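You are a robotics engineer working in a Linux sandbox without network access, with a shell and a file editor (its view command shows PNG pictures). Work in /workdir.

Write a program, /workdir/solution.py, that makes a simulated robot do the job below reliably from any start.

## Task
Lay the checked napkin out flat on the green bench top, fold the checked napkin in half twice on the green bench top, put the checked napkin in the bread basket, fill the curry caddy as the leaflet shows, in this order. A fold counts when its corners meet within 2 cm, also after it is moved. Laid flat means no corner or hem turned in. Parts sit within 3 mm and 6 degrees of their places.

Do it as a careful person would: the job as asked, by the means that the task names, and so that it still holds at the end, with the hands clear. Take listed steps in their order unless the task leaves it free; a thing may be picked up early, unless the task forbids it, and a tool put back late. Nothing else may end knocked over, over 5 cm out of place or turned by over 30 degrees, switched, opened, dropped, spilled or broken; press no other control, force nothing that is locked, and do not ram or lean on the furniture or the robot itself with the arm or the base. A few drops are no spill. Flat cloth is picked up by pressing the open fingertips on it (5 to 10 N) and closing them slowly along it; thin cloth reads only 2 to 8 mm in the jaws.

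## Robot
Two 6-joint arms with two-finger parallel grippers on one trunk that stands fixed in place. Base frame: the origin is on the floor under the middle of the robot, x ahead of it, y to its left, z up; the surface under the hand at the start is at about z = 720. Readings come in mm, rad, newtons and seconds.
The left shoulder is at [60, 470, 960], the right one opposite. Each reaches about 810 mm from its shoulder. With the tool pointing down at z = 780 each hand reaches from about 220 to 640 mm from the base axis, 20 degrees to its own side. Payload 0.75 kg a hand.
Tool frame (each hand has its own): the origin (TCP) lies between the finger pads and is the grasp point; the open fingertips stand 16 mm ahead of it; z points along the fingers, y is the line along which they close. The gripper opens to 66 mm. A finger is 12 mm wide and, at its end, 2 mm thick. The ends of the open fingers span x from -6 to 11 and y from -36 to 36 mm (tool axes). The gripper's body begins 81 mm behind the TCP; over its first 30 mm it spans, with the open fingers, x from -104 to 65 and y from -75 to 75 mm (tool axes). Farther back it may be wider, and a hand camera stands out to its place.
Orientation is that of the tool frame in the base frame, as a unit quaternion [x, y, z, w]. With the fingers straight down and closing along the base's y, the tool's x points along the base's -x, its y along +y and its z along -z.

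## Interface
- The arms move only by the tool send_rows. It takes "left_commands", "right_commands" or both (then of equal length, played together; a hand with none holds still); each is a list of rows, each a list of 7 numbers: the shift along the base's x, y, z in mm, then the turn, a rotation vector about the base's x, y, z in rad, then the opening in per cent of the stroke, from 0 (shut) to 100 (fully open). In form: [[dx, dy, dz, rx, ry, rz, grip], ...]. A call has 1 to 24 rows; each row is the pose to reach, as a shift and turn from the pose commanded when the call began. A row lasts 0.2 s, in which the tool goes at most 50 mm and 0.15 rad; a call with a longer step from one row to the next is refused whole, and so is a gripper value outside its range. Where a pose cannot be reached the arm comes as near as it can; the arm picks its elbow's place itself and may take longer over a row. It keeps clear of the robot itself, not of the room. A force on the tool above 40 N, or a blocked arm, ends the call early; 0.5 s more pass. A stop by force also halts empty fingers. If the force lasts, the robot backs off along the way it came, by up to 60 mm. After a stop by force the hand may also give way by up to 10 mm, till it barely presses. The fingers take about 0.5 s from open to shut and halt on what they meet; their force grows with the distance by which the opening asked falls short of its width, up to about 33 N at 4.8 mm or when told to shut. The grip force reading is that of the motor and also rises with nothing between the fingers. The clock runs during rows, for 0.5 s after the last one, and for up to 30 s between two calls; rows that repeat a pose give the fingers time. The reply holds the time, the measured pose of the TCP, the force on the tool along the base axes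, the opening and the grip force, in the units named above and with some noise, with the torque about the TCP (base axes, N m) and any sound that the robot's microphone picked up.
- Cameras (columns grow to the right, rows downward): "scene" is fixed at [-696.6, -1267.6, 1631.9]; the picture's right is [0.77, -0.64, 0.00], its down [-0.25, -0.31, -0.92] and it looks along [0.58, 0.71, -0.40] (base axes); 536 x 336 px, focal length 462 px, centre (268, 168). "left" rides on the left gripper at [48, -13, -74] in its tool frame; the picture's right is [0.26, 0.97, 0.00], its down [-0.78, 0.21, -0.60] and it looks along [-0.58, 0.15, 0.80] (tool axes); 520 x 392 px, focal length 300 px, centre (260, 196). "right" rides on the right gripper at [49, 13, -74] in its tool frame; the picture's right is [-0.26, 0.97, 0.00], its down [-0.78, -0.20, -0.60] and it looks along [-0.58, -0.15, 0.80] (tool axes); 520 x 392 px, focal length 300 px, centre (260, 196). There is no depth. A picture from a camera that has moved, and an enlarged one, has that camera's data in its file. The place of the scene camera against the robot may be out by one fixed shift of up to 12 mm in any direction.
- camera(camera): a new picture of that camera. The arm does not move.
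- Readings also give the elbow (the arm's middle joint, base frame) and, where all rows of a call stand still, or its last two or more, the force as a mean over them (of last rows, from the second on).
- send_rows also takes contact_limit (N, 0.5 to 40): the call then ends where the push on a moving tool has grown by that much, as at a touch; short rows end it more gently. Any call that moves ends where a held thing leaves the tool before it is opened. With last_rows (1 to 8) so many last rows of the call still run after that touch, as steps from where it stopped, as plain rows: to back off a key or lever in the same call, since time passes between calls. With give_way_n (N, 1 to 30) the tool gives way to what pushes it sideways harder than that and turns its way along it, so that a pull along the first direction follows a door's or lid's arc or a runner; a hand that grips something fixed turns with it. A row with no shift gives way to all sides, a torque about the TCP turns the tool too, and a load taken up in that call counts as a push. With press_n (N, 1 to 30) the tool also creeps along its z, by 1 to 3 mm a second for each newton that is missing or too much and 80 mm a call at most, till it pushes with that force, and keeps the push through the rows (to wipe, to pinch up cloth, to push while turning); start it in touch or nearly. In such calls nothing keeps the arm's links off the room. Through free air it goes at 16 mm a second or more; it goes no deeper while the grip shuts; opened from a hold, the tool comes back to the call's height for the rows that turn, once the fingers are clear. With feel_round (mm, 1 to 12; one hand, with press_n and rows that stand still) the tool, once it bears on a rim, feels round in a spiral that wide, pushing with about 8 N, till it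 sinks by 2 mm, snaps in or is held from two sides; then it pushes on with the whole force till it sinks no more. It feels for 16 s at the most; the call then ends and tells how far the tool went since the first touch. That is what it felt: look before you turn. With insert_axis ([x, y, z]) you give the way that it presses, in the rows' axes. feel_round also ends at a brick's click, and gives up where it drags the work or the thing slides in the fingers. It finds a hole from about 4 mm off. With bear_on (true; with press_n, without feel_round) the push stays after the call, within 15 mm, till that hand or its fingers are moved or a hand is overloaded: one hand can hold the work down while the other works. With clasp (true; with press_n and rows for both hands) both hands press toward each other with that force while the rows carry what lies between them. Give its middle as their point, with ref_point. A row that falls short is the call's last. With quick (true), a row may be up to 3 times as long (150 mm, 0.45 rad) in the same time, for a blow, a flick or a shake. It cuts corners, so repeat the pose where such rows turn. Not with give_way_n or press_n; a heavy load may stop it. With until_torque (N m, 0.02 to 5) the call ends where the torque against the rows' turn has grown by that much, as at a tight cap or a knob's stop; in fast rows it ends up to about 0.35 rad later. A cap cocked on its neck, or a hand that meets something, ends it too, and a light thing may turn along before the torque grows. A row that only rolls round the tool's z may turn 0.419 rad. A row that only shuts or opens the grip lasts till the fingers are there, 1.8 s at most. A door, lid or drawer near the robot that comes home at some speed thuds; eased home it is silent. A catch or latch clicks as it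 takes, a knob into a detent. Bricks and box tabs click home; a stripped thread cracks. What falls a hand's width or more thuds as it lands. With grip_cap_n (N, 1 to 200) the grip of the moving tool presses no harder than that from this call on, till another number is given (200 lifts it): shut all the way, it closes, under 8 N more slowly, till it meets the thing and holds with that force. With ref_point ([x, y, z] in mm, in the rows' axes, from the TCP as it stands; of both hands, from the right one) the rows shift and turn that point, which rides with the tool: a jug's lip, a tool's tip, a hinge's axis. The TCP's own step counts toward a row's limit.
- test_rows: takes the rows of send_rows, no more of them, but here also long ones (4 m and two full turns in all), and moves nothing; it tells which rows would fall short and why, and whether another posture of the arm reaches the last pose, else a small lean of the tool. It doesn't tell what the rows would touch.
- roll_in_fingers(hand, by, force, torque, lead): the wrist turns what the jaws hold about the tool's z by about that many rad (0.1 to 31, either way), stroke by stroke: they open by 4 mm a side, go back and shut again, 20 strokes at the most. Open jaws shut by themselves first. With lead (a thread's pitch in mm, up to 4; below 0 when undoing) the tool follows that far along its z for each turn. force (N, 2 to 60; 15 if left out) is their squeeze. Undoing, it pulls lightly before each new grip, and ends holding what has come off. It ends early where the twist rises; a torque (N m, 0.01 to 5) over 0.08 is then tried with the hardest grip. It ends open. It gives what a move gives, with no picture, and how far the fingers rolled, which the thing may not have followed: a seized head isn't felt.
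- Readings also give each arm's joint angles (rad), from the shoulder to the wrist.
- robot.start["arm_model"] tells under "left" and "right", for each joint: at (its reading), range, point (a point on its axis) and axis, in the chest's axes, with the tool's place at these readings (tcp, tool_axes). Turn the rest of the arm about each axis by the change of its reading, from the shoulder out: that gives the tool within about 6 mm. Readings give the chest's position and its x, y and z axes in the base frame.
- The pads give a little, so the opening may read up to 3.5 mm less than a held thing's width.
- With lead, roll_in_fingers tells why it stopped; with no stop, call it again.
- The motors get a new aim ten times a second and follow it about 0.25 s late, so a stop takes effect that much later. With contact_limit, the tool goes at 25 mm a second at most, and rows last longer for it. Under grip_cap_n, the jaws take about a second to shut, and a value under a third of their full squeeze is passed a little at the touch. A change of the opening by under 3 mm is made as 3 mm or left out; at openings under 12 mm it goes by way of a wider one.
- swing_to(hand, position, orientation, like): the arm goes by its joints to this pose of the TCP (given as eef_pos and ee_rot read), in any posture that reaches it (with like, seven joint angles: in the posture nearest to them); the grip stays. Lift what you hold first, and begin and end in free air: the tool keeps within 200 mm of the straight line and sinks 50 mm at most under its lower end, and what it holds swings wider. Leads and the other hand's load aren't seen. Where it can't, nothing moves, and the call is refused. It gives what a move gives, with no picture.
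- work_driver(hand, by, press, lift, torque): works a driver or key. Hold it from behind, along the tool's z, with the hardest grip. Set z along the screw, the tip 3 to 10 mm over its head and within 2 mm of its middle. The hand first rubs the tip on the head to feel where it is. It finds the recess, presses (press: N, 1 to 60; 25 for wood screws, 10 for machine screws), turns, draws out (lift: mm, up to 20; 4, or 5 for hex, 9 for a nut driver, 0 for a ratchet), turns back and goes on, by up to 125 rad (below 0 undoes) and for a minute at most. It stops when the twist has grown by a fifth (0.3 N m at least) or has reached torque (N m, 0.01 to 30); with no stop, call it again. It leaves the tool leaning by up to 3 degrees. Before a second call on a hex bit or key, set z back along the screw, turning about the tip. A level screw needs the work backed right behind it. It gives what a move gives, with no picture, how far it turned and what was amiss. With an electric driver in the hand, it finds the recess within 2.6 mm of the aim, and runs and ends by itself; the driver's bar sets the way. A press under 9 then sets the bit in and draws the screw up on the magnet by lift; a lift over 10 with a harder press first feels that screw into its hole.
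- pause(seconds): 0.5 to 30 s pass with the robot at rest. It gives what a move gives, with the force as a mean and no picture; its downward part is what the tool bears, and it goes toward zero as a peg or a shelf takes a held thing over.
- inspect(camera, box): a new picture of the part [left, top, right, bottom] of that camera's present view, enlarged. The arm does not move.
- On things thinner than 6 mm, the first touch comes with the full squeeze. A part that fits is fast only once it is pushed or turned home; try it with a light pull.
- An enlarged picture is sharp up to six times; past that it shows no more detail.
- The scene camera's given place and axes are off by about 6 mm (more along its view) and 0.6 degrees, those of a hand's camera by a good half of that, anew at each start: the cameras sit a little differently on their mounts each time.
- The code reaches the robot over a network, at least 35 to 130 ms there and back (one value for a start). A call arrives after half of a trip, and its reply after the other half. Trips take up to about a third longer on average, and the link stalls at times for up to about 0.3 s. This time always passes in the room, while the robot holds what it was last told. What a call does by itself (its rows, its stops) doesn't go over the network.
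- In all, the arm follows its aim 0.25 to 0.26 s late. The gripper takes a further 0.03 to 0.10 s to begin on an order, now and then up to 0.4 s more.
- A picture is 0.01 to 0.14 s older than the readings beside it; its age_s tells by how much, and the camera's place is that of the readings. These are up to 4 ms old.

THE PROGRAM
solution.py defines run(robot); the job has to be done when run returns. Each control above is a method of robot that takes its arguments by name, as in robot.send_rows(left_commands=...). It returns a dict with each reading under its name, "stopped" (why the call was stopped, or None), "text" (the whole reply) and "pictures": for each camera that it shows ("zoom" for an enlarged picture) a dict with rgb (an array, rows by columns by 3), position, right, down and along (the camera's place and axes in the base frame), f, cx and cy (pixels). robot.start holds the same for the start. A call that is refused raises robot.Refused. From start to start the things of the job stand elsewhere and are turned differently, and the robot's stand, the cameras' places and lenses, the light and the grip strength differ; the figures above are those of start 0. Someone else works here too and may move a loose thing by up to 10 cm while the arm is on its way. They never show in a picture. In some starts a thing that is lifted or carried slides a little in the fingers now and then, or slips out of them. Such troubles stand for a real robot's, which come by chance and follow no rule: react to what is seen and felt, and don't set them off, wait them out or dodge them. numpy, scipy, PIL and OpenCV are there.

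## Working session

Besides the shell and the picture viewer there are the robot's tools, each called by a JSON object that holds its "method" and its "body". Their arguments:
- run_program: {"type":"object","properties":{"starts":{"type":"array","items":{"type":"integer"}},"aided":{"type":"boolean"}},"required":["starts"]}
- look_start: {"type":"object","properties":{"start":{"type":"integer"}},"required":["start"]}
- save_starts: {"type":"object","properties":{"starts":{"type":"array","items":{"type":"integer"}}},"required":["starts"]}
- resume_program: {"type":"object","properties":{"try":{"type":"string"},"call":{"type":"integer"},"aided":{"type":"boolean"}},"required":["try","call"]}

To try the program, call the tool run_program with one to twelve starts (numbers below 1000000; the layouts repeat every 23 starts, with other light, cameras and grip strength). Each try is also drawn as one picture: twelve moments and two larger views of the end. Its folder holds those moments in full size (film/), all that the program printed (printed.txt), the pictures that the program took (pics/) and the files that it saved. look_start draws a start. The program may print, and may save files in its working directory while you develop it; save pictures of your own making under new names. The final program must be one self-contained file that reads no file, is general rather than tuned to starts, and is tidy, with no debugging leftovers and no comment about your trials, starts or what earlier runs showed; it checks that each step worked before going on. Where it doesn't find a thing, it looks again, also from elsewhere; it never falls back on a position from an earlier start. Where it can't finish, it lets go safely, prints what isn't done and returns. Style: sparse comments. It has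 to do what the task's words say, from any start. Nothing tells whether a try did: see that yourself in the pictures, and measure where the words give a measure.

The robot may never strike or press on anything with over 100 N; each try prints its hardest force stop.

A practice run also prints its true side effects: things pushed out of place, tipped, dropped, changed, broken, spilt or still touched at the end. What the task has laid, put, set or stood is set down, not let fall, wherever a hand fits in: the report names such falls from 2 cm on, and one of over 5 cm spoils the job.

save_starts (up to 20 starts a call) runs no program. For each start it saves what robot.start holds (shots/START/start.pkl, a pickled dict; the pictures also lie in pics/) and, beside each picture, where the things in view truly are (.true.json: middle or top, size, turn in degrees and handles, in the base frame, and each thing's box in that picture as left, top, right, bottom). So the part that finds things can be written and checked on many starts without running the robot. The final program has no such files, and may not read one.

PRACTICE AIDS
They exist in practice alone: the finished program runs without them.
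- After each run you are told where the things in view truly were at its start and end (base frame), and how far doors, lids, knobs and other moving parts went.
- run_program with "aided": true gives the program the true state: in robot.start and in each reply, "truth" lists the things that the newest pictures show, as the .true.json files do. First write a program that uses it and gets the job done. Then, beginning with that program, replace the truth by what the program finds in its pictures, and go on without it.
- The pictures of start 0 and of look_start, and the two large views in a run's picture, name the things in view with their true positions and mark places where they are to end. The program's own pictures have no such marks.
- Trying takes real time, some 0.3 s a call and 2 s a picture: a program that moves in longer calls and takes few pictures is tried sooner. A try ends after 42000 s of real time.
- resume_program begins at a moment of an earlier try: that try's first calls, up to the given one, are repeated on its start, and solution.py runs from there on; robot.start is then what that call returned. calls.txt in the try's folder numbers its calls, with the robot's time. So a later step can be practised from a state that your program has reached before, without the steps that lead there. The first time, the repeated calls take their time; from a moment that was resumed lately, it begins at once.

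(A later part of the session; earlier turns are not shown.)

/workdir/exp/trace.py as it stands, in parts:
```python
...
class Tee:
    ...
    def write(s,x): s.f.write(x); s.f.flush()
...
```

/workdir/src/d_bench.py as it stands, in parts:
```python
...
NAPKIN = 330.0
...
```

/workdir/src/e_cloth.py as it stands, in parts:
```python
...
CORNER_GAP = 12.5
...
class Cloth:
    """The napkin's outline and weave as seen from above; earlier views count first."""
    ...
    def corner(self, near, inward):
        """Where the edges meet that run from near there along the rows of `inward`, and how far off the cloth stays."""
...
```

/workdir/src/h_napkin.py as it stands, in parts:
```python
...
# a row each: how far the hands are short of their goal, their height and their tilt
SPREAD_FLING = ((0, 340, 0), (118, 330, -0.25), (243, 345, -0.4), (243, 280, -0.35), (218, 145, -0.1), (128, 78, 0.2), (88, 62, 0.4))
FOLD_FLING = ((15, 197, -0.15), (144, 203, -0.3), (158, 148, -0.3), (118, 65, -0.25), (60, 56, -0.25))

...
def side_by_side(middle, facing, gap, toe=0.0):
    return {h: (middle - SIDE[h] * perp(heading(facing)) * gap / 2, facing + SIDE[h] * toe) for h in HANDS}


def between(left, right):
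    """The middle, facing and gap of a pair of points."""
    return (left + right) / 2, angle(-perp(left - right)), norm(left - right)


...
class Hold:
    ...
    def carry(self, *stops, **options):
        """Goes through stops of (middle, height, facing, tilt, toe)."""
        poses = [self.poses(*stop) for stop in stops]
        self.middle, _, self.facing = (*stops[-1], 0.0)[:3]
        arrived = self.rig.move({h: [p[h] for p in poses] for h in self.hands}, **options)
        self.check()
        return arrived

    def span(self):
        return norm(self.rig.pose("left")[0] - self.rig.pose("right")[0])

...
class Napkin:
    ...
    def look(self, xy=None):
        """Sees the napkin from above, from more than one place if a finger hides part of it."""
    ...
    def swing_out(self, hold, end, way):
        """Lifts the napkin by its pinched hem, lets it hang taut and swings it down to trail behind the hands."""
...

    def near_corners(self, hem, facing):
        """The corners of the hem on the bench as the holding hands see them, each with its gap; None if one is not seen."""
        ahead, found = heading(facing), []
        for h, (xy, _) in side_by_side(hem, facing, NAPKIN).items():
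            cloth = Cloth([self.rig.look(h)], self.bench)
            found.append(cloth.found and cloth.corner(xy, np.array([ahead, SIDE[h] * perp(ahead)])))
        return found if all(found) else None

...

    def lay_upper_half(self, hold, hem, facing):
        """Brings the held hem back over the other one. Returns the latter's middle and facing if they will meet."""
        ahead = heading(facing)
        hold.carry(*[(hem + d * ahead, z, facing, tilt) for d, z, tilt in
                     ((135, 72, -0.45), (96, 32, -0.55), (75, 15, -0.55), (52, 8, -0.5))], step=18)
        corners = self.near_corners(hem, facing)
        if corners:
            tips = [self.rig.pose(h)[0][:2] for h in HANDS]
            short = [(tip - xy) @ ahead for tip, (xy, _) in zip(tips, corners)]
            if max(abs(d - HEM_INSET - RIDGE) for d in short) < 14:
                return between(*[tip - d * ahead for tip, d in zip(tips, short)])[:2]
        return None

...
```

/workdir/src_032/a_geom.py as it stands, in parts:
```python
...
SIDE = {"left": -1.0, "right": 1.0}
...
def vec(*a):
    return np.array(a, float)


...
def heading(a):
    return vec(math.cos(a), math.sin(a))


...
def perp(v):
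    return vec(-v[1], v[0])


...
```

```bash
cd /workdir && cat src/f_parts.py src/g_basket.py; cat tools/mock.py | head -150
```

```text
# ---------------------------------------------------------------- pots and lids

# how far the fingertips reach down past the measured circle
GRIP_DEPTH = {"pot": 23.0, "lid": -5.0}
GRIP_WIDTH = {"pot": (38.0, 53.0), "lid": (8.0, 19.0)}
# how deep each part goes into its seat
SEAT_DEPTH = {"pot": 12.0, "lid": 6.0}
KNOB_RADIUS, KNOB_HEIGHT = 8.0, 13.5
PART_LEANS = (0, 0.12, -0.12, 0.24, -0.24, 0.36, -0.36, 0.48)


class Parts:
    """Finds, lifts and sets down pots and lids with the left hand."""

    def __init__(self, rig, bench):
        self.rig, self.bench = rig, bench

    def clear(self, tip, r):
        return can_reach("left", tip, r) and self.bench.headroom("left", tip, r) > 6

    def travel(self, tip, r, opening, quick=True):
        rig = self.rig
        rig.rise(["left"], 125)
        a, b = joints_at("left", *rig.pose("left")), joints_at("left", tip, r)
        direct = all(self.clear(*pose_at("left", a + (b - a) * t)) for t in (0.25, 0.5, 0.75))
        if not (direct and rig.swing({"left": (tip, r, opening)}, quick)):
            rig.swing({"left": (*HOME["left"][:2], opening)}, quick)
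            rig.swing({"left": (tip, r, opening)}, quick)

    def attitude(self, xy, key, leans=PART_LEANS):
        """The turn of the hand with most room at xy, as (room, yaw, lean)."""
        bench, options = self.bench, []
        toward = bearing("left", xy)
        for lean in leans:
            for yaw in toward + np.arange(-2.4, 2.41, 0.2):
                r = tool(yaw, lean)
                if not (self.clear(above(xy, 12), r) and can_reach("left", above(xy, 125), r)):
                    continue
                fingers = xy + np.outer([-48, -36, 36, 48], perp(heading(yaw)))
                room = min(bench.to_parts(fingers, key).min() - 8, bench.headroom("left", above(xy, 12), r) - 4, 18)
                if bench.to_caddy(xy) > 0:
                    room = min(room, bench.to_caddy(fingers).min() - 4)
                if bench.cloth:
                    room = min(room, np.maximum(bench.cloth.distance(fingers), -10).min() + 4)
                options.append((room - 12 * abs(lean) - 2.5 * abs(yaw - toward), yaw, lean))
            if options and max(options)[0] > 12:
                break
        return max(options, default=None)

    def in_caddy(self, key):
        return self.bench.to_caddy(self.bench.parts[key]) < 0

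    def spot(self, key, near, view, on_pot=False):
        """The middle of a part's circle in space, with its distance taken from its size."""
        radius, height = ROUND[key[0]][0], near[2] - BENCH
        fit = fit_round(view, *key, near[:2], height, reach=10.0)
        if fit is not None and on_pot:
            fit = fit_edge(view, fit[0], radius, height, 6, 0.09)
        if fit is None or fit[2] < 0.4 or abs(fit[1] / radius - 1) > 0.14:
            return None
        return view.p + (above(fit[0], height) - view.p) * radius / fit[1]

    def search(self, key):
        """Looks for a part from above, first where it was last seen."""
        bench = self.bench
        last = [bench.parts[key]] if key in bench.parts else []
        for xy in last + [vec(x, y) for y in (420, 230, 540, 30) for x in (340, 520)]:
            self.travel(*viewpoint("left", xy, 400))
            if key in bench.note(self.rig.look("left")):
                return
        raise Failed("the %s %s was not found" % key[::-1])

    def find_caddy(self):
        for shift in ((0, 0), (0, 90), (0, -90), (-90, 0)):
            self.travel(*viewpoint("left", self.bench.caddy()[:2] + shift, 430))
            if self.bench.note_caddy(self.rig.look("left")):
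                return
        raise Failed("the caddy was not found")

    def holds(self, kind):
        return GRIP_WIDTH[kind][0] < self.rig.opening("left") < GRIP_WIDTH[kind][1]

    def pick(self, key, leans=PART_LEANS):
        """Takes a part up. Returns the hand's lean and where the part's circle lies from the fingertips."""
        rig, kind, lost = self.rig, key[0], key not in self.bench.parts
        for _ in range(7):
            if lost:
                self.search(key)
            raised = self.in_caddy(key)
            at = above(self.bench.parts[key], SEATED[kind] + 3 if raised else ROUND[kind][1])
            best = self.attitude(at[:2], key, leans) or self.attitude(at[:2], key)
            if best is None:
                raise Failed("the %s %s is out of reach" % key[::-1])
            r = tool(*best[1:])
            self.travel(at - (135 + BENCH - at[2]) * r[:, 2], r, STROKE)
            at = self.spot(key, at, rig.look("left"), raised and kind == "lid")
            if at is not None:
                rig.go("left", (at - (30 if kind == "pot" else 42) * r[:, 2], r), step=35)
                at = self.spot(key, at, rig.look("left"), raised and kind == "lid")
            lost = at is None
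            if lost:
                continue
            self.bench.parts[key] = at[:2]
            # the pads meet the part 8 mm behind the fingertips
            tip = at - (GRIP_DEPTH[kind] - 8) * UP + 8 * r[:, 2]
            rig.go("left", (tip - 26 * r[:, 2], r, STROKE if kind == "pot" else 36))
            if rig.settle("left", tip, r, 2.0):
                rig.set_grip({"left": 0}, grip_cap_n=30)
            tip, r = rig.pose("left")
            if self.holds(kind):
                rig.go("left", (tip + 25 * UP, r), (above(tip, 125), r), step=30)
                if self.holds(kind):
                    return best[2], (at - tip) @ r * vec(1, 0, 1)
            rig.set_grip({"left": STROKE})
        raise Failed("the %s %s could not be lifted" % key[::-1])

    def set_down(self, key, tip, r, depth=0.0):
        """Lowers the held part to its place, feels for its seat if it stays on the rim, and lets go."""
        rig, kind = self.rig, key[0]
        rig.glide("left", tip + (depth + 4) * UP, r, (30, 15, 7, 2.5, 0) if depth else (25, 0))
        if not self.holds(kind):
            rig.set_grip({"left": STROKE})
            self.search(key)
            return False
        rig.touch(["left"], 3, 7 if depth else 4)
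        if kind == "pot" and depth and rig.pose("left")[0][2] > tip[2] + 6:
            rig.set_grip({"left": 0}, 2, press_n=5, feel_round=4, **DOWN)
        rig.set_grip({"left": 62 if kind == "pot" else 34}, 2)
        tip, r = rig.pose("left")
        rig.go("left", (tip - 30 * r[:, 2], r), (tip - 70 * r[:, 2], r, STROKE), step=30)
        return True

    def parking(self, key, lean):
        """A free place for a part, out of the napkin's way, and the hand's turn there."""
        bench = self.bench
        places = MAP[::3, ::3].reshape(-1, 2)
        places = places[(places[:, 1] > bench.work[1]) & (bench.to_work(places) > 85) & (places[:, 0] > max(bench.front + 45, 265))]
        room = np.min([bench.to_parts(places, key) - 25, bench.to_caddy(places) - 20,
                       on_map(bench.to_wall, places) - 60, on_map(bench.to_leaflet, places) - 70], 0)
        if bench.cloth:
            room = np.minimum(room, bench.cloth.distance(places) - 30)
        for i in np.argsort(0.03 * np.linalg.norm(places - bench.parts[key], axis=1) - np.minimum(room, 35))[:120]:
            best = room[i] > 8 and self.attitude(places[i], key, (0,)) and self.attitude(places[i], key, (lean,))
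            if best:
                return places[i], tool(*best[1:])
        raise Failed("there is no room to put the %s %s aside" % key[::-1])

    def park(self, key, lean, offset):
        xy, r = self.parking(key, lean)
        tip = above(xy, ROUND[key[0]][1]) - r @ offset
        self.travel(above(tip, 125), r, 0, quick=False)
        if not self.holds(key[0]):
            self.search(key)
            return False
        self.bench.parts[key] = xy
        return self.set_down(key, tip, r)

    def move_aside(self, key):
        if not any(self.park(key, *self.pick(key)) for _ in range(4)):
            raise Failed("the %s %s could not be put aside" % key[::-1])

    def sighting(self, target, yaw, lean):
        """A pose from which the target shows just beyond the held part."""
        shift, turn = self.rig.arms["left"].lens()
        for more, height in itertools.product((0, 0.1, 0.2, 0.3, -0.1), (135, 160)):
            r = tool(yaw, lean + more)
            ray, to_tip = r @ turn @ vec(0, -0.56, 1), TIP * r[:, 2] - r @ shift
            tip = target + to_tip - ray * (target[2] + to_tip[2] - BENCH - height) / ray[2]
            if self.clear(tip, r):
                return tip, r
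        return None

    def aim(self, key, under, lean, offset):
        """Looks at the seat and at the part in the fingers. Returns the part's goal and the hand's turn and tip there."""
        rig = self.rig
        target = above(self.bench.parts[under], SEATED[under[0]])
        best = self.attitude(target[:2], key, (lean,))
        pose = best and self.sighting(target, *best[1:])
        if not pose:
            return None
        self.travel(*pose, 0, quick=False)
        view, (tip, r) = rig.look("left"), rig.pose("left")
        seen, target = self.spot(key, tip + r @ offset, view), self.spot(under, target, view)
        if target is None:
            return None
        offset = offset if seen is None else (seen - tip) @ r
        goal, r = target + (SEATED[key[0]] - SEATED[under[0]]) * UP, tool(*best[1:])
        return goal, r, goal - r @ offset

    def sits(self, key, goal):
        view = self.rig.look("left")
        seen = self.spot(key, goal, view, key[0] == "lid")
        if seen is None:
            self.search(key)
            return False
        self.bench.parts[key] = seen[:2]
        if key[0] == "pot":
            return norm((seen - goal)[:2]) < 3.5 and seen[2] - goal[2] < 9
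        knob = fit_edge(view, seen[:2], KNOB_RADIUS, seen[2] - BENCH + KNOB_HEIGHT, 4, 0.09)[0]
        return norm((seen - goal)[:2]) < 4 and seen[2] - goal[2] < 4 and norm(knob - seen[:2]) < 1.6

    def seat(self, key):
        """Puts a pot in its ring or a lid on its pot. One that does not sit is first stood on the bench again."""
        under = ("ring" if key[0] == "pot" else "pot", key[1])
        for _ in range(7):
            leans = [a for a in PART_LEANS if self.attitude(self.bench.parts[under], key, (a,))]
            held = self.pick(key, leans)
            plan = None if self.in_caddy(key) else self.aim(key, under, *held)
            if not self.holds(key[0]):
                self.search(key)
            elif plan is None:
                self.park(key, *held)
                self.find_caddy()
            elif self.set_down(key, plan[2], plan[1], SEAT_DEPTH[key[0]]):
                self.bench.parts[key] = plan[0][:2]
                if self.sits(key, plan[0]):
                    return
        raise Failed("the %s %s does not sit in its place" % key[::-1])

    def fill_caddy(self):
        for key in LOOSE:
            self.seat(key)


# ---------------------------------------------------------------- the basket

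BASKET_WALL = 108.0


class Basket:
    """Slides the basket with the right hand, to make room for the napkin and back again."""

    def __init__(self, rig, bench):
        self.rig, self.bench = rig, bench
        self.moved = np.zeros(3)

    def find(self):
        rig, last = self.rig, self.bench.basket
        rig.rise(HANDS, 125)
        edges = []
        for shift in ((0, 0), (0, -110), (0, 110), (100, 0), (-100, 0)):
            rig.swing({"right": viewpoint("right", last[:2] + shift, 430)})
            view = rig.look("right")
            edges.append((view, basket_edge(view)))
            pose = fit_basket(edges)
            if pose is not None:
                self.bench.basket = np.r_[pose[:2], last[2] + wrap(pose[2] - last[2], math.pi / 2)]
                return self.bench.basket
        raise Failed("the basket was not found")

    def wall_grip(self, start, goal, cloth):
        """A function from the basket's pose to the hand's, for the handiest place on its wall."""
        def grip(side, along, flip, lean):
            def pose(at, height):
                out = heading(at[2] + side)
                xy = at[:2] + out * BASKET_WALL + perp(out) * along
                return above(xy, height), tool(at[2] + side + flip, lean)
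            return pose

        options = []
        for side, along, flip, lean in itertools.product(
                np.arange(4) * math.pi / 2, (0, -45, 45), (math.pi / 2, -math.pi / 2), (0, 0.25, -0.25)):
            pose = grip(side, along, flip, lean)
            ends = [pose(at, z) for at in (start, goal) for z in (12, 100)]
            turn = max(abs(joints_at("right", *p)[5]) for p in ends)
            if turn < 2.2 and all(can_reach("right", *p) and self.bench.headroom("right", *p) > 10 for p in ends):
                room = min(float(cloth.distance(ends[0][0][:2])), 45)
                options.append((room - 0.15 * abs(along) - 30 * abs(lean) - 3 * turn, len(options), pose))
        if not options:
            raise Failed("the basket is out of reach")
        return max(options)[2]

    def slide(self, goal, cloth):
        rig = self.rig
        for _ in range(4):
            start = self.find()
            if norm((goal - start)[:2]) < 15 and abs(goal[2] - start[2]) < 0.14:
                return
            pose = self.wall_grip(start, goal, cloth)
            rig.swing({"right": (*pose(start, 100), 50)})
            rig.go("right", pose(start, 48))
            if rig.go("right", pose(start, 25), pose(start, 13), step=12):
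                rig.set_grip({"right": 0}, grip_cap_n=15)
                if rig.opening("right") > 2:
                    rig.go("right", *[pose(start + (goal - start) * t, 15) for t in (0.25, 0.5, 0.75, 1, 1)], step=20)
                    self.moved += goal - start
                rig.set_grip({"right": 30})
        raise Failed("the basket could not be slid to its place")

    def make_room(self, work, cloth):
        start = self.bench.basket
        edge = work[1] - NAPKIN / 2
        if start[1] + BASKET / 2 * (abs(math.cos(start[2])) + abs(math.sin(start[2]))) - 8 > edge - 35:
            self.place = self.find()
            x, y, yaw = self.place
            self.slide(vec(x, min(y, edge - 50 - BASKET / 2), yaw - wrap(yaw, math.pi / 2)), cloth)

    def put_back(self, cloth):
        if self.moved.any():
            self.slide(self.place, cloth)
            self.moved[:] = 0
# dry run of solution.py against a kinematic stand-in (catches crashes, refusals, unreachable rows)
import sys,os,runpy,copy
sys.path.insert(0,'/workdir/tools')
from dev import *
S=int(sys.argv[1]); d=f'/tmp/mock_start{S}'; os.makedirs(d,exist_ok=True); os.chdir(d)
L=pickle.load(open(f'/workdir/runs/006_start{S}/log.pkl','rb')); cal=pickle.load(open('/workdir/cal006.pkl','rb'))[S]
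arms={h:Arm(h) for h in HANDS}
for h in HANDS: arms[h].x=cal[h]
srcs=[(View(arms[p['cam']],p),p) for p in L if p['cam']!='scene' and p['f']<301]
class Robot:
    class Refused(Exception): pass
    def __init__(s):
        s.start=pickle.load(open(f'/workdir/shots/{S}/start.pkl','rb'))
        s.truth=copy.deepcopy(L[-1]['truth']); T={}
        for p in L:
            for t in p['truth'] or []: T[t['name']]=copy.deepcopy(t)
        s.truth=list(T.values()); s.start['truth']=s.truth
        s.cmd={h:(np.array(s.start[h+'_eef_pos'],float),tool(0)) for h in HANDS}; s.g={h:66. for h in HANDS}; s.t=0; s.shut=0; s.cap=0; s.w=46
        if os.environ.get('FLAT'):
            for t in s.truth:
                if 'own_corners' in t: t['own_corners']=[[590,-128,721],[269,-121,721],[270,207,721],[584,189,721]]
    def reply(s,text=''):
        r=dict(time_s=s.t,stopped=None,text=text,truth=s.truth,pictures={})
        for h in HANDS:
            r.update({h+'_eef_pos':list(s.cmd[h][0]),h+'_ee_rot':list(Rotation.from_matrix(s.cmd[h][1]).as_quat()),h+'_force':[0,0,0],h+'_mean force':[0,0,0],h+'_moment':[0,0,0],h+'_opening':max(s.width(h),s.g[h]),h+'_grasp_force':33.})
        return r
    def width(s,h): return 2. if not s.cap or s.cap>100 else 8. if h=='right' else s.w
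    def send_rows(s,**k):
        s.cap=k.get('grip_cap_n',s.cap)
        if k.get('grip_cap_n')==30: s.w=46. if s.g['left']>50 else 13.
        for h in HANDS:
            rows=k.get(h+'_commands')
            if rows is None: continue
            R=np.array(rows,float); assert 1<=len(R)<=24 and R.shape[1]==7 and np.isfinite(R).all()
            D=np.diff(np.vstack([np.zeros(6),R[:,:6]]),axis=0); m=3 if k.get('quick') else 1
            assert np.linalg.norm(D[:,:3],axis=1).max()<=50*m and np.linalg.norm(D[:,3:],axis=1).max()<=.15*m+.002 and R[:,6].min()>=0 and R[:,6].max()<=100,R
            p0,r0=s.cmd[h]
            for row in R:
                p,r=p0+row[:3],rot(row[3:6])@r0
                q=ik(h,p,r)
                if (q<LOW+.02).any() or (q>HIGH-.02).any() or q[2]<.33 or q[4]<.2: print('MOCK near limit',h,p,ik(h,p,r),NS['STACK'][-2:],[f.name for f in __import__('traceback').extract_stack()[-9:-4]],file=sys.stderr)
            if k.get('press_n'): p=p.copy(); p[2]=736
            s.cmd[h]=p,r; s.g[h]=R[-1,6]*.66; n=len(R)
        s.t+=n*.2+.5
        return s.reply()
    def pause(s,seconds): s.t+=seconds; return s.reply()
    def camera(s,camera): return s.inspect(camera,None)
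    def inspect(s,camera,box):
        if camera=='scene': return dict(pictures={'scene':s.start['pictures']['scene']},truth=s.truth,stopped=None,text='')
        h=camera; p,r=s.cmd[h]; m=arms[h].mount; c=r@m[1]
        z=1 if box is None else 520/(box[2]-box[0]); b=box or [0,0]
        pic=dict(position=p+r@m[0],right=c[:,0],down=c[:,1],along=c[:,2],f=300.2*z,cx=(260-b[0])*z,cy=(196-b[1])*z,rgb=np.zeros((392,520,3),np.uint8))
        v=View(arms[h],pic); uv=np.dstack(np.meshgrid(np.arange(520.),np.arange(392.))); xy=v.onto(uv,8)
        w,q=min(srcs,key=lambda a:norm(a[0].p-v.p)+600*norm(a[0].r[:,2]-v.r[:,2]) if norm(a[0].p-v.p)<30 else 1000+norm(a[0].onto(vec(260,150))-xy[150,260])-a[0].p[2]*.7+900)
        pic['rgb']=np.asarray(q['rgb']) if norm(w.p-v.p)<25 and box is None else sample(np.asarray(q['rgb']),w.pixels(xy,8)).astype(np.uint8)
        return dict(pictures={h if box is None else 'zoom':pic},truth=s.truth,stopped=None,text='')
r=Robot(); NS={}; exec(compile(open('/workdir/solution.py').read(),'solution.py','exec'),NS)
def tolerant(cls,name):
    f=getattr(NS[cls],name)
    def w(*a,**k):
        try: return f(*a,**k)
        except NS['Failed'] as e: print('MOCK ignores',e)
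    setattr(NS[cls],name,w)
for c in (('Basket','slide'),('Parts','seat'),('Parts','move_aside'))[:3]: tolerant(*c)
ST=dict(rect=(vec(425,35),0.02,(330,330)) if os.environ.get('FLAT') else None)
def setrect(c,t,size):
    ST['rect']=(c,t,size); a,b=heading(t)*size[0]/2,perp(heading(t))*size[1]/2
    for q in r.truth:
        if 'own_corners' in q: q['own_corners']=[[*p,721] for p in (c+a-b,c-a-b,c-a+b,c+a+b)]; q['lies_open']=size[0]*size[1]/330**2
class Fake:
    def __init__(s):
        g=np.dstack(np.meshgrid(np.arange(0,900.),np.arange(-600,700.))); c,t,size=ST['rect']; u=(g-c)@rz(t)[:2,:2]+np.array(size)/2
        s.m=((u>0)&(u<size)).all(2); s.a=s.m*(.2+.45*(((u-5)%35.4)<17.7).sum(2)); s.free=np.ones(s.m.shape)
    def pixels(s,xy,h=0): return np.asarray(xy)-(0,-600)
    def onto(s,uv,h=0): return uv+(0,-600)
    def mask(s,k): return s.m
_ci=NS['Cloth'].__init__
NS['Cloth'].__init__=lambda s,views,*a,**k:_ci(s,[Fake()] if ST['rect'] else views,*a,**k)
def hook(cls,name,f):
    g=getattr(NS[cls],name)
    def w(s,*a,**k):
        out=g(s,*a,**k); f(s,*a); return out
    setattr(NS[cls],name,w)
hook('Hold','lay_edge',lambda s,end,way:setrect(end-vec(way*100,0),0.02,(330,330)))
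hook('Napkin','swing_out',lambda s,*a:setrect(vec(283+82,s.work[1]),0.03,(165,330)))
hook('Hold','slide',lambda s,*a:setrect(HALF_PLACE[:2],HALF_PLACE[2],(165,330)))
hook('Napkin','second_fold',lambda s,*a:setrect(QUARTER_PLACE[:2]-61*heading(QUARTER_PLACE[2]),QUARTER_PLACE[2],(165,165)))
hook('Napkin','stow',lambda s,*a:setrect(s.bench.basket[:2],0,(165,165)))
_sl=NS['Basket'].slide
def sl(s,goal,*a,**k): _sl(s,goal,*a,**k); s.bench.basket=goal
NS['Basket'].slide=sl
NS['run'](r); print('mock time',r.t,file=sys.stderr)
```

```bash
cd /workdir && python3 - <<'E'
import re
p='src/h_napkin.py'; s=open(p).read()
s=s.replace("""SPREAD_FLING = ((0, 340, 0), (118, 330, -0.25), (243, 345, -0.4), (243, 280, -0.35), (218, 145, -0.1), (128, 78, 0.2), (88, 62, 0.4))
FOLD_FLING = ((15, 197, -0.15), (144, 203, -0.3), (158, 148, -0.3), (118, 65, -0.25), (60, 56, -0.25))""",
"""SPREAD_FLING = ((55, 337, 0), (123, 304, -0.2), (242, 289, -0.4), (242, 349, -0.4), (181, 284, -0.3), (198, 150, -0.1),
                (75, 114, 0.25), (65, 62, 0.4))
FOLD_FLING = ((31, 189, -0.15), (158, 173, -0.3), (151, 186, -0.3), (139, 58, -0.25), (71, 88, -0.25), (60, 56, -0.25))""")
old=s[s.index("    def near_corners("):s.index("    def lay_upper_half")]
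new='''    def near_corners(self, hem, facing, views):
        """The corners of the hem on the bench as the holding hands see them, each with its gap; None if one is not seen."""
        ahead, found = heading(facing), []
        for h, (xy, _) in side_by_side(hem, facing, NAPKIN).items():
            cloth = Cloth([v[h] for v in views], self.bench, least=0.01)
            found.append(cloth.found and cloth.corner(xy, np.array([ahead, SIDE[h] * perp(ahead)])))
        return found if all(found) else None

    def lay_lower_half(self, hold):
        """Draws the free half of the napkin onto the bench. Returns its hem's middle and facing if it lies flat."""
        hem = vec(max(self.bench.front + 28, 278), self.work[1])
        self.swing_out(hold, vec(505, hem[1]), 1)
        hold.carry((hem + (255, 0), 55, 0, 0.3), (hem + (215, 0), 90), (hem + (180, 0), 108, 0, -0.25, 0.3), step=20)
        views = [hold.look()]
        hold.carry((hem + (180, 0), 108, 0, -0.25, 0.5))
        corners = self.near_corners(hem, 0.0, views + [hold.look()])
        if corners and max(gap for _, gap in corners) < CORNER_GAP:
            hem, facing, length = between(*[xy for xy, _ in corners])
            if abs(length - NAPKIN) < 14:
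                return hem, facing
        return None

'''
s=s.replace(old,new)
s=s.replace("corners = self.near_corners(hem, facing)\n","corners = self.near_corners(hem, facing, [hold.look()])\n")
s=s.replace('''    def span(self):''','''    def look(self):
        return {h: self.rig.look(h) for h in self.hands}

    def span(self):''')
open(p,'w').write(s)
E
cat exp/t10.py; cat tools/dev.py | head -70; cat tools/ov.py; cat tools/sh.py
```

```text
def body(rig):
    bench=load_state(rig,'/workdir/runs/031_start8/state.pkl')
    parts=Parts(rig,bench); basket=Basket(rig,bench); nap=Napkin(rig,bench,parts,basket)
    G['limit']=390
    cloth=nap.look()
    nap.first_fold(cloth); cloth=nap.look(); print('BASE',G['spy'].n)
    if spread_of()[1]>35 and 'mock' not in os.getcwd(): return
    nap.second_fold(cloth); cloth=nap.look(); print('BASE',G['spy'].n)
    if cloth.area>.33: return
    rig.home(['left']); nap.stow(cloth); basket.find(); napkin_truth('end')
import sys,pickle,glob,os,time,json
sys.path.insert(0,'/workdir/tools')
from mont import mont
for _f in sorted(glob.glob('/workdir/src/[a-z]_*.py')): exec(compile(open(_f).read(),_f,'exec'))
np.set_printoptions(precision=2,suppress=True,linewidth=200)
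def truth_parts(truth):
    o={}
    for t in truth:
        n=t['name'].split()
        if n[-1] in('pot','lid'): o[n[-1],n[0]]=np.array(t['centre'][:2])
        if t['name']=='bread basket': o['basket']=np.r_[t['centre'][:2],math.radians(t['yaw'])]
        if n[-1]=='caddy':
            for k,c in enumerate(COLOURS): o['ring',c]=np.array(t['centre'][:2])+(k-1)*72*heading(math.radians(t['yaw']))
    return o
def bgr(p): return np.asarray(p['rgb'])[...,::-1].astype(np.uint8).copy()

def load(path):
    L=pickle.load(open(path,'rb'))
    for p in L:
        if 'jpg' in p: p['rgb']=cv2.imdecode(p.pop('jpg'),1)
    return L
def run_state(d):
    S=load(d+'/state.pkl'); arms={h:Arm(h) for h in HANDS}
    for h in HANDS: arms[h].x=S['x'][h]
    b=Bench.__new__(Bench); b.__dict__=S['bench']; return arms,b
def looks(d):
    """(Cloth, napkin truth, zoom pic, views) of every Napkin.look picture pair"""
    arms,b=run_state(d); L=load(d+'/log.pkl'); out=[]
    for p,q in zip(L,L[1:]):
        if p['cam']=='left' and p['tag'].endswith('look') and p['f']<310 and q['f']>310 and q['cam']=='left':
            w=View(arms['left'],p); z=View(arms['left'],q,w.tint); T=[t for t in q['truth'] or [] if 'own_corners' in t]
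            out.append((Cloth([z,w],b),T[0] if T else None,q,[z,w]))
    return out
# ov.py RUN 'starts' [first look index] : rectified overhead looks, one row per start (up = +x, left = +y)
import sys,re; sys.path.insert(0,'/workdir/tools')
from dev import *
W=int(os.environ.get('W',190)); R=215
def rectified(views,c,W,R=R):
    g=np.dstack(np.meshgrid(np.linspace(c[0]+R,c[0]-R,2*W),np.linspace(c[1]+R,c[1]-R,2*W),indexing='ij')); out=np.zeros((2*W,2*W,3),np.uint8)
    for v,p in views[::-1]:
        uv=v.pixels(g,2); ok=(uv[...,0]>0)&(uv[...,0]<519)&(uv[...,1]>0)&(uv[...,1]<391); out[ok]=sample(bgr(p),uv)[ok]
    return cv2.resize(out,(W,W),interpolation=cv2.INTER_AREA)
def pairs(d):
    arms,b=run_state(d); L=load(d+'/log.pkl'); out=[]; last=-9
    for p,q in zip(L,L[1:]):
        if p['cam']=='left' and p['tag'].endswith('look') and p['f']<310 and q['f']>310 and q['cam']=='left':
            if q['n']-last>4:
                w=View(arms['left'],p); z=View(arms['left'],q,w.tint); T=[t for t in q['truth'] or [] if 'own_corners' in t]
                out.append(([(z,q),(w,p)],T[0] if T else None,q['n']))
            last=q['n']
    return out
if __name__=='__main__':
  rows=[]
  for s in sys.argv[2].split(','):
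    d=glob.glob(f'/workdir/runs/{sys.argv[1]}_*start{s}')[0]; log=open(d+'/log.txt').read().split('\n'); ims=[]
    ev=[(int(re.search(r'#\d+-(\d+)',l)[1]),l.split()[0]+('+' if l.split('->')[0].strip().endswith(' 1.00)') else '-' if '-1.00)' in l else '')) for l in log if re.match(r' \w+ #',l) and not l.startswith(' look')]
    for views,T,n in pairs(d):
        if T is None or T['lies_open']<float(os.environ.get('MIN',.0)): continue
        c=vec(410,20) if not os.environ.get('CEN') else np.array(T['centre'][:2]); im=rectified(views,c,W,int(os.environ.get('R',R))); r=int(os.environ.get('R',R))
        for k in T['own_corners']: cv2.circle(im,(int((c[1]+r-k[1])/2/r*W),int((c[0]+r-k[0])/2/r*W)),2,(255,0,0),-1)
        e=[x for m,x in ev if m<n]
        cv2.putText(im,f"{s} #{n} {T['lies_open']} {e[-1][:9] if e else ''}",(2,11),0,.4,(0,255,255),1); ims.append(im)
    rows.append(ims)
  n=int(os.environ.get('N',max(map(len,rows))))
  rows=[r[i:i+n] for r in rows for i in range(0,len(r),n)]
  cv2.imwrite('/workdir/view/a.png',np.vstack([np.hstack(r+[np.zeros((W,W,3),np.uint8)]*(n-len(r))) for r in rows]))
# sh.py run 'starts' 'regex on "cam tag"' cols w
import sys,re; sys.path.insert(0,'/workdir/tools')
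from dev import *
ims=[];lab=[]
for s in sys.argv[2].split(','):
    d=glob.glob(f'/workdir/runs/{sys.argv[1]}_*start{s}')+glob.glob(f'/workdir/runs/{sys.argv[1]}_*start{s}_*')
    for p in load(d[0]+'/log.pkl'):
        name=f"{p['cam']} {p['tag']}"
        if re.search(sys.argv[3],name):
            ims.append(cv2.resize(bgr(p),(520,392)) if p['cam']!='scene' else bgr(p)); lab.append(f"{s} {name} #{p['n']}")
print(len(ims)); mont(ims,'/workdir/view/a.png',int(sys.argv[4]),int(sys.argv[5]),lab)
```

```bash
cd /workdir && cat tools/chain.py tools/optfling2.py; cat runs/033_start8/log.txt | cut -c1-260 | head -60
```

```text
# 2D chain: x = outward (trailing) direction. rows: (B,R,2) incl. start pose
import numpy as np
def sim(rows,L,n,lag,c=1.45,kq=0.,mu=.3,T=None,dt=.0005,record=False):
    B,R,_=rows.shape; l=(L/n)[None]; T=T or (R-1)*.2+.55
    X=np.repeat(rows[None,:,0,0],n+1,0).astype(float); Z=rows[None,:,0,1]-l*np.arange(n+1)[:,None]; U=np.zeros_like(X); W=np.zeros_like(X)
    f1=rows[:,0].astype(float).copy(); f2=f1.copy(); first=np.full(B,np.nan); first2=first.copy(); worst=np.full(B,9.); tt=first.copy(); rec=[]; far=np.full(B,-1e9)
    w=np.ones((n+1,1)); w[0]=0; w[-1]=2
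    for k in range(int(T/dt)):
        t=k*dt/.2; i=min(int(t),R-2); s=min(t-i,1); cmd=rows[:,i]*(1-s)+rows[:,i+1]*s
        f1+=(cmd-f1)*(dt/lag)[:,None]; f2+=(f1-f2)*(dt/lag)[:,None]
        if np.any(kq):
            tx,tz=np.gradient(X,axis=0),np.gradient(Z,axis=0); d=np.sqrt(tx*tx+tz*tz)+1e-6; nx,nz=-tz/d,tx/d; vn=U*nx+W*nz; f=kq*1e-3*abs(vn)*vn*dt; U=U-f*nx; W=W-f*nz
        U*=1-c*dt; W=W*(1-c*dt)-9810*dt; x=X+U*dt; z=Z+W*dt; x[0]=f2[:,0]; z[0]=f2[:,1]
        for o in (0,1):
            a,b=slice(o,n,2),slice(o+1,n+1,2); dx=x[b]-x[a]; dz=z[b]-z[a]; d=np.sqrt(dx*dx+dz*dz); e=(d-l)/d/(w[a]+w[b]); dx*=e; dz*=e
            x[a]+=dx*w[a]; z[a]+=dz*w[a]; x[b]-=dx*w[b]; z[b]-=dz*w[b]
        pen=np.maximum(-z,0); z+=pen; x-=np.clip(x-X,-mu*pen,mu*pen)
        U=(x-X)/dt; W=(z-Z)/dt; X,Z=x,z
        if k%4==0:
            ang=np.arctan2(X[-1]-X[-2],Z[-2]-Z[-1]); hit=np.isnan(first)&(Z.min(0)<.01); first[hit]=ang[hit]; first2[hit]=np.arctan2(X[-1]-X[-4],Z[-4]-Z[-1])[hit]; tt[hit]=k*dt; far=np.maximum(far,X.max(0)); dx=X[-1]-X[0]; worst=np.where(np.isnan(first),worst,np.minimum(worst,(dx+Z[0]-L)-.22*np.minimum(dx,Z[0])))
        if record and k%int(.05/dt)==0: rec.append((X.copy(),Z.copy()))
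    back=np.maximum(X[:-1]-X[1:],0).sum(0)
    return dict(first=first,first3=first2,t=tt,tip=X[-1],hand=f2,back=back,worst=worst,far=far,rec=rec,slack=L-(np.hypot(X[-1]-X[0],Z[0])))
def draw(r,j,path,x0=150):
    import cv2
    im=np.full((400,700,3),255,np.uint8); cv2.line(im,(0,380),(700,380),(0,128,0))
    for k,(X,Z) in enumerate(r['rec']):
        col=tuple(int(v) for v in cv2.applyColorMap(np.uint8([[k*255//len(r['rec'])]]),cv2.COLORMAP_JET)[0,0])
        cv2.polylines(im,[np.c_[X[:,j]-x0,380-Z[:,j]].astype(np.int32)],False,col,1,cv2.LINE_AA)
    return im
import sys,time,itertools; sys.path.insert(0,'/workdir/tools')
from chain import *
import cv2
np.set_printoptions(precision=2,suppress=True,linewidth=200)
def evaluate(C,Ls,n,ks,record=False):
    V=np.array([(L,lag,k) for L in Ls for lag,k in ((.075,ks[0]),(.125,ks[0]),(.1,ks[1]),(.075,ks[2]),(.125,ks[2]))]); B=len(C)
    r=sim(np.repeat(C,len(V),0),np.tile(V[:,0],B),n,np.tile(V[:,1],B),c=.3,kq=np.tile(V[:,2],B),record=record,dt=.001)
    g=lambda k:np.nan_to_num(r[k],nan=-1).reshape(B,-1)
    f,f3=g('first'),g('first3')
    s=np.minimum(np.minimum(f,f3),1.0)-np.maximum(f-1.7,0)-g('back')/15+np.minimum(g('worst'),0)/60
    return s.min(1)+.6*s.mean(1),r
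def optimise(init,Ls,n,xmin,xmax,zmax,vmax,ks,gens=22,B=80):
    rng=np.random.default_rng(1); m=np.array(init,float); sd=np.full(m.shape,22.); sd[-1]=0
    for g in range(gens):
        C=m+sd*rng.normal(size=(B,*m.shape)); C[0]=m; C[...,0]=np.clip(C[...,0],xmin,xmax); C[...,1]=np.minimum(C[...,1],zmax)
        s,r=evaluate(C,Ls,n,ks); step=np.linalg.norm(np.diff(C,axis=1),axis=2)
        s-=np.maximum(step-vmax,0).sum(1)/30+np.maximum(Ls[-1]+20-C[:,0,1],0)/10+(np.diff(C[:,-3:,0],axis=1).clip(0)).sum(1)/30+np.maximum(55-C[:,:-1,1],0).sum(1)/10
        top=C[np.argsort(-s)[:10]]; m=top.mean(0); sd=.6*sd+.4*top.std(0)*1.15
    m=m.round(); s,r=evaluate(m[None],Ls,n,ks,True); print(m.astype(int).tolist(),s); [print(k,r[k]) for k in ('first','first3','worst','far','back')]
    return np.hstack([draw(r,j,None,300)[:,:400] for j in (2,7,12,14)])
if __name__=='__main__':
    k=int(sys.argv[1]); out=[]
    if k==0:
        out.append(optimise([(335,340),(453,330),(578,345),(578,335),(545,280),(490,170),(440,80),(400,62)],(240,268,292),13,320,578,350,135,(5,8,12)))
        out.append(optimise([(578,320),(530,310),(460,260),(420,150),(400,62)],(240,268,292),13,320,578,350,135,(5,8,12)))
    else:
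        out.append(optimise([(385,197),(514,203),(528,185),(500,130),(460,65),(430,56)],(125,145,160),7,370,528,215,130,(2.5,4,8),B=120))
        out.append(optimise([(528,185),(490,175),(450,110),(430,56)],(125,145,160),7,370,528,215,130,(2.5,4,8),B=120))
        P=np.array([[(370+d,z) for d,z in ((15,197),(144,203),(158,148),(118,65),(60,56))]],float); s,r=evaluate(P,(125,145,160),7,(2.5,4,8)); print('old',s,r['first'],r['back'])
    cv2.imwrite(f'/tmp/o{k}.png',np.vstack(out))
 look #0-6 t=175 () -> Cloth(1.01)
NAP look #6 [[241, -148, 2], [574, -148, 4], [579, 177, 1], [245, 187, 1]] 0.99 top 8.0 sides [333, 325, 334, 335] diag 468 469
     seen [[244, -149], [581, -152], [583, 183], [245, 191]] box [338.2 340.7] lengths [334.2 336.5 338.3 340.3] bite 8.6 D [325, 333, 334, 335, 468, 469]
   weave_shift #10-10 t=181 (_ [286.8 155.9] -0.01) -> [-0.9 -0.7]
   weave_shift #11-11 t=181 (_ [ 284.8 -114.1] -0.01) -> [-2.4 -5.6]
    touch l [285.7 151.6   2.6] F[ 2.1 -1.2 10. ] o60.2 r [ 283.8 -115.8    1.4] F[ 2.1  4.2 10.5] o60.1
     spots {left:([286.8 155.9] -0.01) right:([ 284.8 -114.1] -0.01)} leans {left:-0.00 right:-0.00} floor {left:1.64 right:0.22}
    up l [281.8 153.   40.7] F[ 0.6 -1.7 -1.8] o1.8 r [ 281.6 -119.1   36.9] F[ 0.5  1.  -2.4] o2.1
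NAP up #18 [[275, -148, 46], [538, -157, 4], [552, 175, 1], [261, 178, 26]] 0.84 top 66.0 sides [266, 332, 292, 326] diag 427 435
     gap 267
NAP hang #22 [[413, -146, 339], [421, -161, 70], [425, 171, 44], [403, 182, 317]] 0.08 top 361.0 sides [269, 333, 274, 328] diag 433 423
    flung l [412.3 153.6  72.2] F[ 0.3 -1.5  1.9] o1.8 r [ 408.7 -118.3   71.9] F[1.3 2.1 1.5] o2.1
NAP flung #26 [[406, -149, 74], [240, -151, -64], [241, 181, -67], [402, 179, 49]] 0.54 top 97.0 sides [215, 332, 198, 328] diag 394 384
   near_corners #27-29 t=214 ([280.  20.] 0.00) -> (([287. 183.] 7.14) ([ 295. -145.] 5.92))
    nc l [461.  157.4 103.8] F[-6.9  4.2  0.6] o1.8 r [ 463.2 -111.2  107.8] F[-7.3 -4.9  0.8] o2.1
NAP nc #29 [[469, -141, 111], [293, -154, 1], [280, 180, 1], [447, 187, 89]] 0.57 top 134.0 sides [207, 334, 188, 329] diag 388 384
  lay_lower_half #18-29 t=214 (_) -> ([291.  19.] 0.02)
   near_corners #30-32 t=217 ([291.  19.] 0.02) -> None
    nc l [341.3 155.6   8.6] F[ 3.9 -3.5 -2.7] o1.8 r [ 346.6 -114.9    8.5] F[ 5.2  3.9 -2.4] o2.1
NAP nc #32 [[343, -146, 13], [282, -153, 1], [269, 180, 1], [315, 182, 3]] 0.52 top 32.0 sides [62, 333, 46, 329] diag 334 336
  lay_upper_half #29-32 t=217 (_ [291.  19.] 0.02) -> None
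     gap 265
NAP hang #35 [[414, -147, 337], [449, -152, 70], [437, 166, 44], [404, 181, 315]] 0.1 top 361.0 sides [269, 319, 273, 328] diag 429 415
    flung l [411.7 154.   67. ] F[-0.1  0.9  1.5] o1.8 r [ 412.  -116.1   70.4] F[0.4 0.1 1.7] o2.1
NAP flung #39 [[409, -147, 72], [257, -154, -59], [260, 178, -63], [404, 180, 43]] 0.55 top 95.0 sides [200, 332, 178, 328] diag 382 378
   near_corners #40-42 t=231 ([280.  20.] 0.00) -> (([283. 187.] 5.75) ([ 287. -145.] 5.75))
    nc l [459.7 152.9 109.6] F[-6.7  4.7  0.5] o1.8 r [ 459.9 -109.6  105. ] F[-6.1 -3.9  0.3] o2.1
NAP nc #42 [[465, -139, 108], [283, -150, 1], [278, 185, 1], [448, 184, 94]] 0.56 top 131.0 sides [211, 335, 193, 323] diag 389 383
  lay_lower_half #32-42 t=231 (_) -> ([285.  21.] 0.01)
   near_corners #43-45 t=235 ([285.  21.] 0.01) -> None
    nc l [336.3 155.8   8.4] F[ 4.9 -3.8 -1.3] o1.8 r [ 337.4 -112.3    9.2] F[ 3.6  2.8 -2.8] o2.1
NAP nc #45 [[334, -143, 13], [273, -149, 1], [268, 184, 1], [310, 182, 2]] 0.51 top 32.0 sides [62, 333, 42, 326] diag 333 333
  lay_upper_half #42-45 t=235 (_ [285.  21.] 0.01) -> None
     gap 262
NAP hang #48 [[414, -145, 336], [409, -156, 69], [419, 168, 43], [405, 181, 314]] 0.09 top 360.0 sides [267, 325, 271, 326] diag 428 416
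    flung l [407.9 153.4  72.3] F[ 1.1 -0.2  1.1] o1.8 r [ 410.3 -111.4   69.5] F[1.1 0.2 2.2] o2.1
NAP flung #52 [[407, -142, 72], [256, -148, -61], [239, 184, -71], [401, 180, 49]] 0.55 top 94.0 sides [201, 332, 201, 322] diag 393 375
   near_corners #53-55 t=249 ([280.  20.] 0.00) -> (([285. 185.] 7.14) ([ 287. -147.] 5.92))
    nc l [463.4 150.1 102.9] F[-7.2  4.4  0.2] o1.8 r [ 462.  -111.7  104.5] F[-6.7 -5.7  0.8] o2.1
NAP nc #55 [[468, -141, 108], [284, -151, 1], [280, 184, 1], [454, 181, 85]] 0.57 top 130.0 sides [213, 335, 193, 323] diag 390 382
  lay_lower_half #45-55 t=249 (_) -> ([286.  19.] 0.01)
   near_corners #56-58 t=253 ([286.  19.] 0.01) -> None
    nc l [337.6 151.5   8.9] F[ 4.3 -3.6 -2.6] o1.8 r [ 338.7 -113.9    8.1] F[ 5.2  3.  -2.8] o2.1
NAP nc #58 [[335, -144, 12], [276, -149, 1], [275, 184, 1], [313, 179, 2]] 0.5 top 31.0 sides [60, 333, 38, 323] diag 333 330
  lay_upper_half #55-58 t=253 (_ [286.  19.] 0.01) -> None
   ! call 61 t=259.6 lay_lower_half.stretch ["stopped in row 5 (left hand): the force on the tool changed by as much as was asked; the commanded pose now lies on the row's line, as far along as the tool got"]
     gap 269
NAP hang #62 [[405, -146, 340], [418, -148, 71], [417, 169, 46], [396, 184, 316]] 0.08 top 364.0 sides [269, 317, 271, 330] diag 431 413
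    flung l [409.3 153.8  71.3] F[ 0.7 -0.9  2.8] o1.8 r [ 412.  -116.2   68.5] F[0.5 1.8 0.7] o2.1
NAP flung #66 [[406, -146, 70], [241, -153, -65], [265, 178, -65], [403, 180, 47]] 0.55 top 93.0 sides [213, 331, 177, 326] diag 378 386
   near_corners #67-69 t=269 ([280.  20.] 0.00) -> (([285. 187.] 5.75) ([ 287. -147.] 5.92))
    nc l [462.3 155.9 102.6] F[-6.3  4.5  0.4] o1.8 r [ 459.4 -113.3  105.8] F[-7.2 -4.4 -0.1] o2.1
NAP nc #69 [[464, -142, 111], [285, -150, 1], [279, 185, 1], [449, 185, 86]] 0.57 top 132.0 sides [210, 335, 190, 328] diag 391 382
  lay_lower_half #58-69 t=269 (_) -> ([286.  20.] 0.01)
   near_corners #70-72 t=273 ([286.  20.] 0.01) -> None
    nc l [338.  158.2  10.1] F[ 3.9 -4.4 -1.5] o1.8 r [ 338.9 -115.    10.3] F[ 3.9  4.  -1.5] o2.1
NAP nc #72 [[334, -145, 15], [269, -148, 1], [266, 185, 1], [312, 184, 3]] 0.52 top 33.0 sides [66, 333, 46, 329] diag 337 334
  lay_upper_half #69-72 t=273 (_ [286.  20.] 0.01) -> None
     gap 267
NAP hang #75 [[413, -146, 337], [423, -157, 68], [430, 172, 45], [405, 182, 316]] 0.08 top 360.0 sides [269, 329, 272, 328] diag 432 420
```

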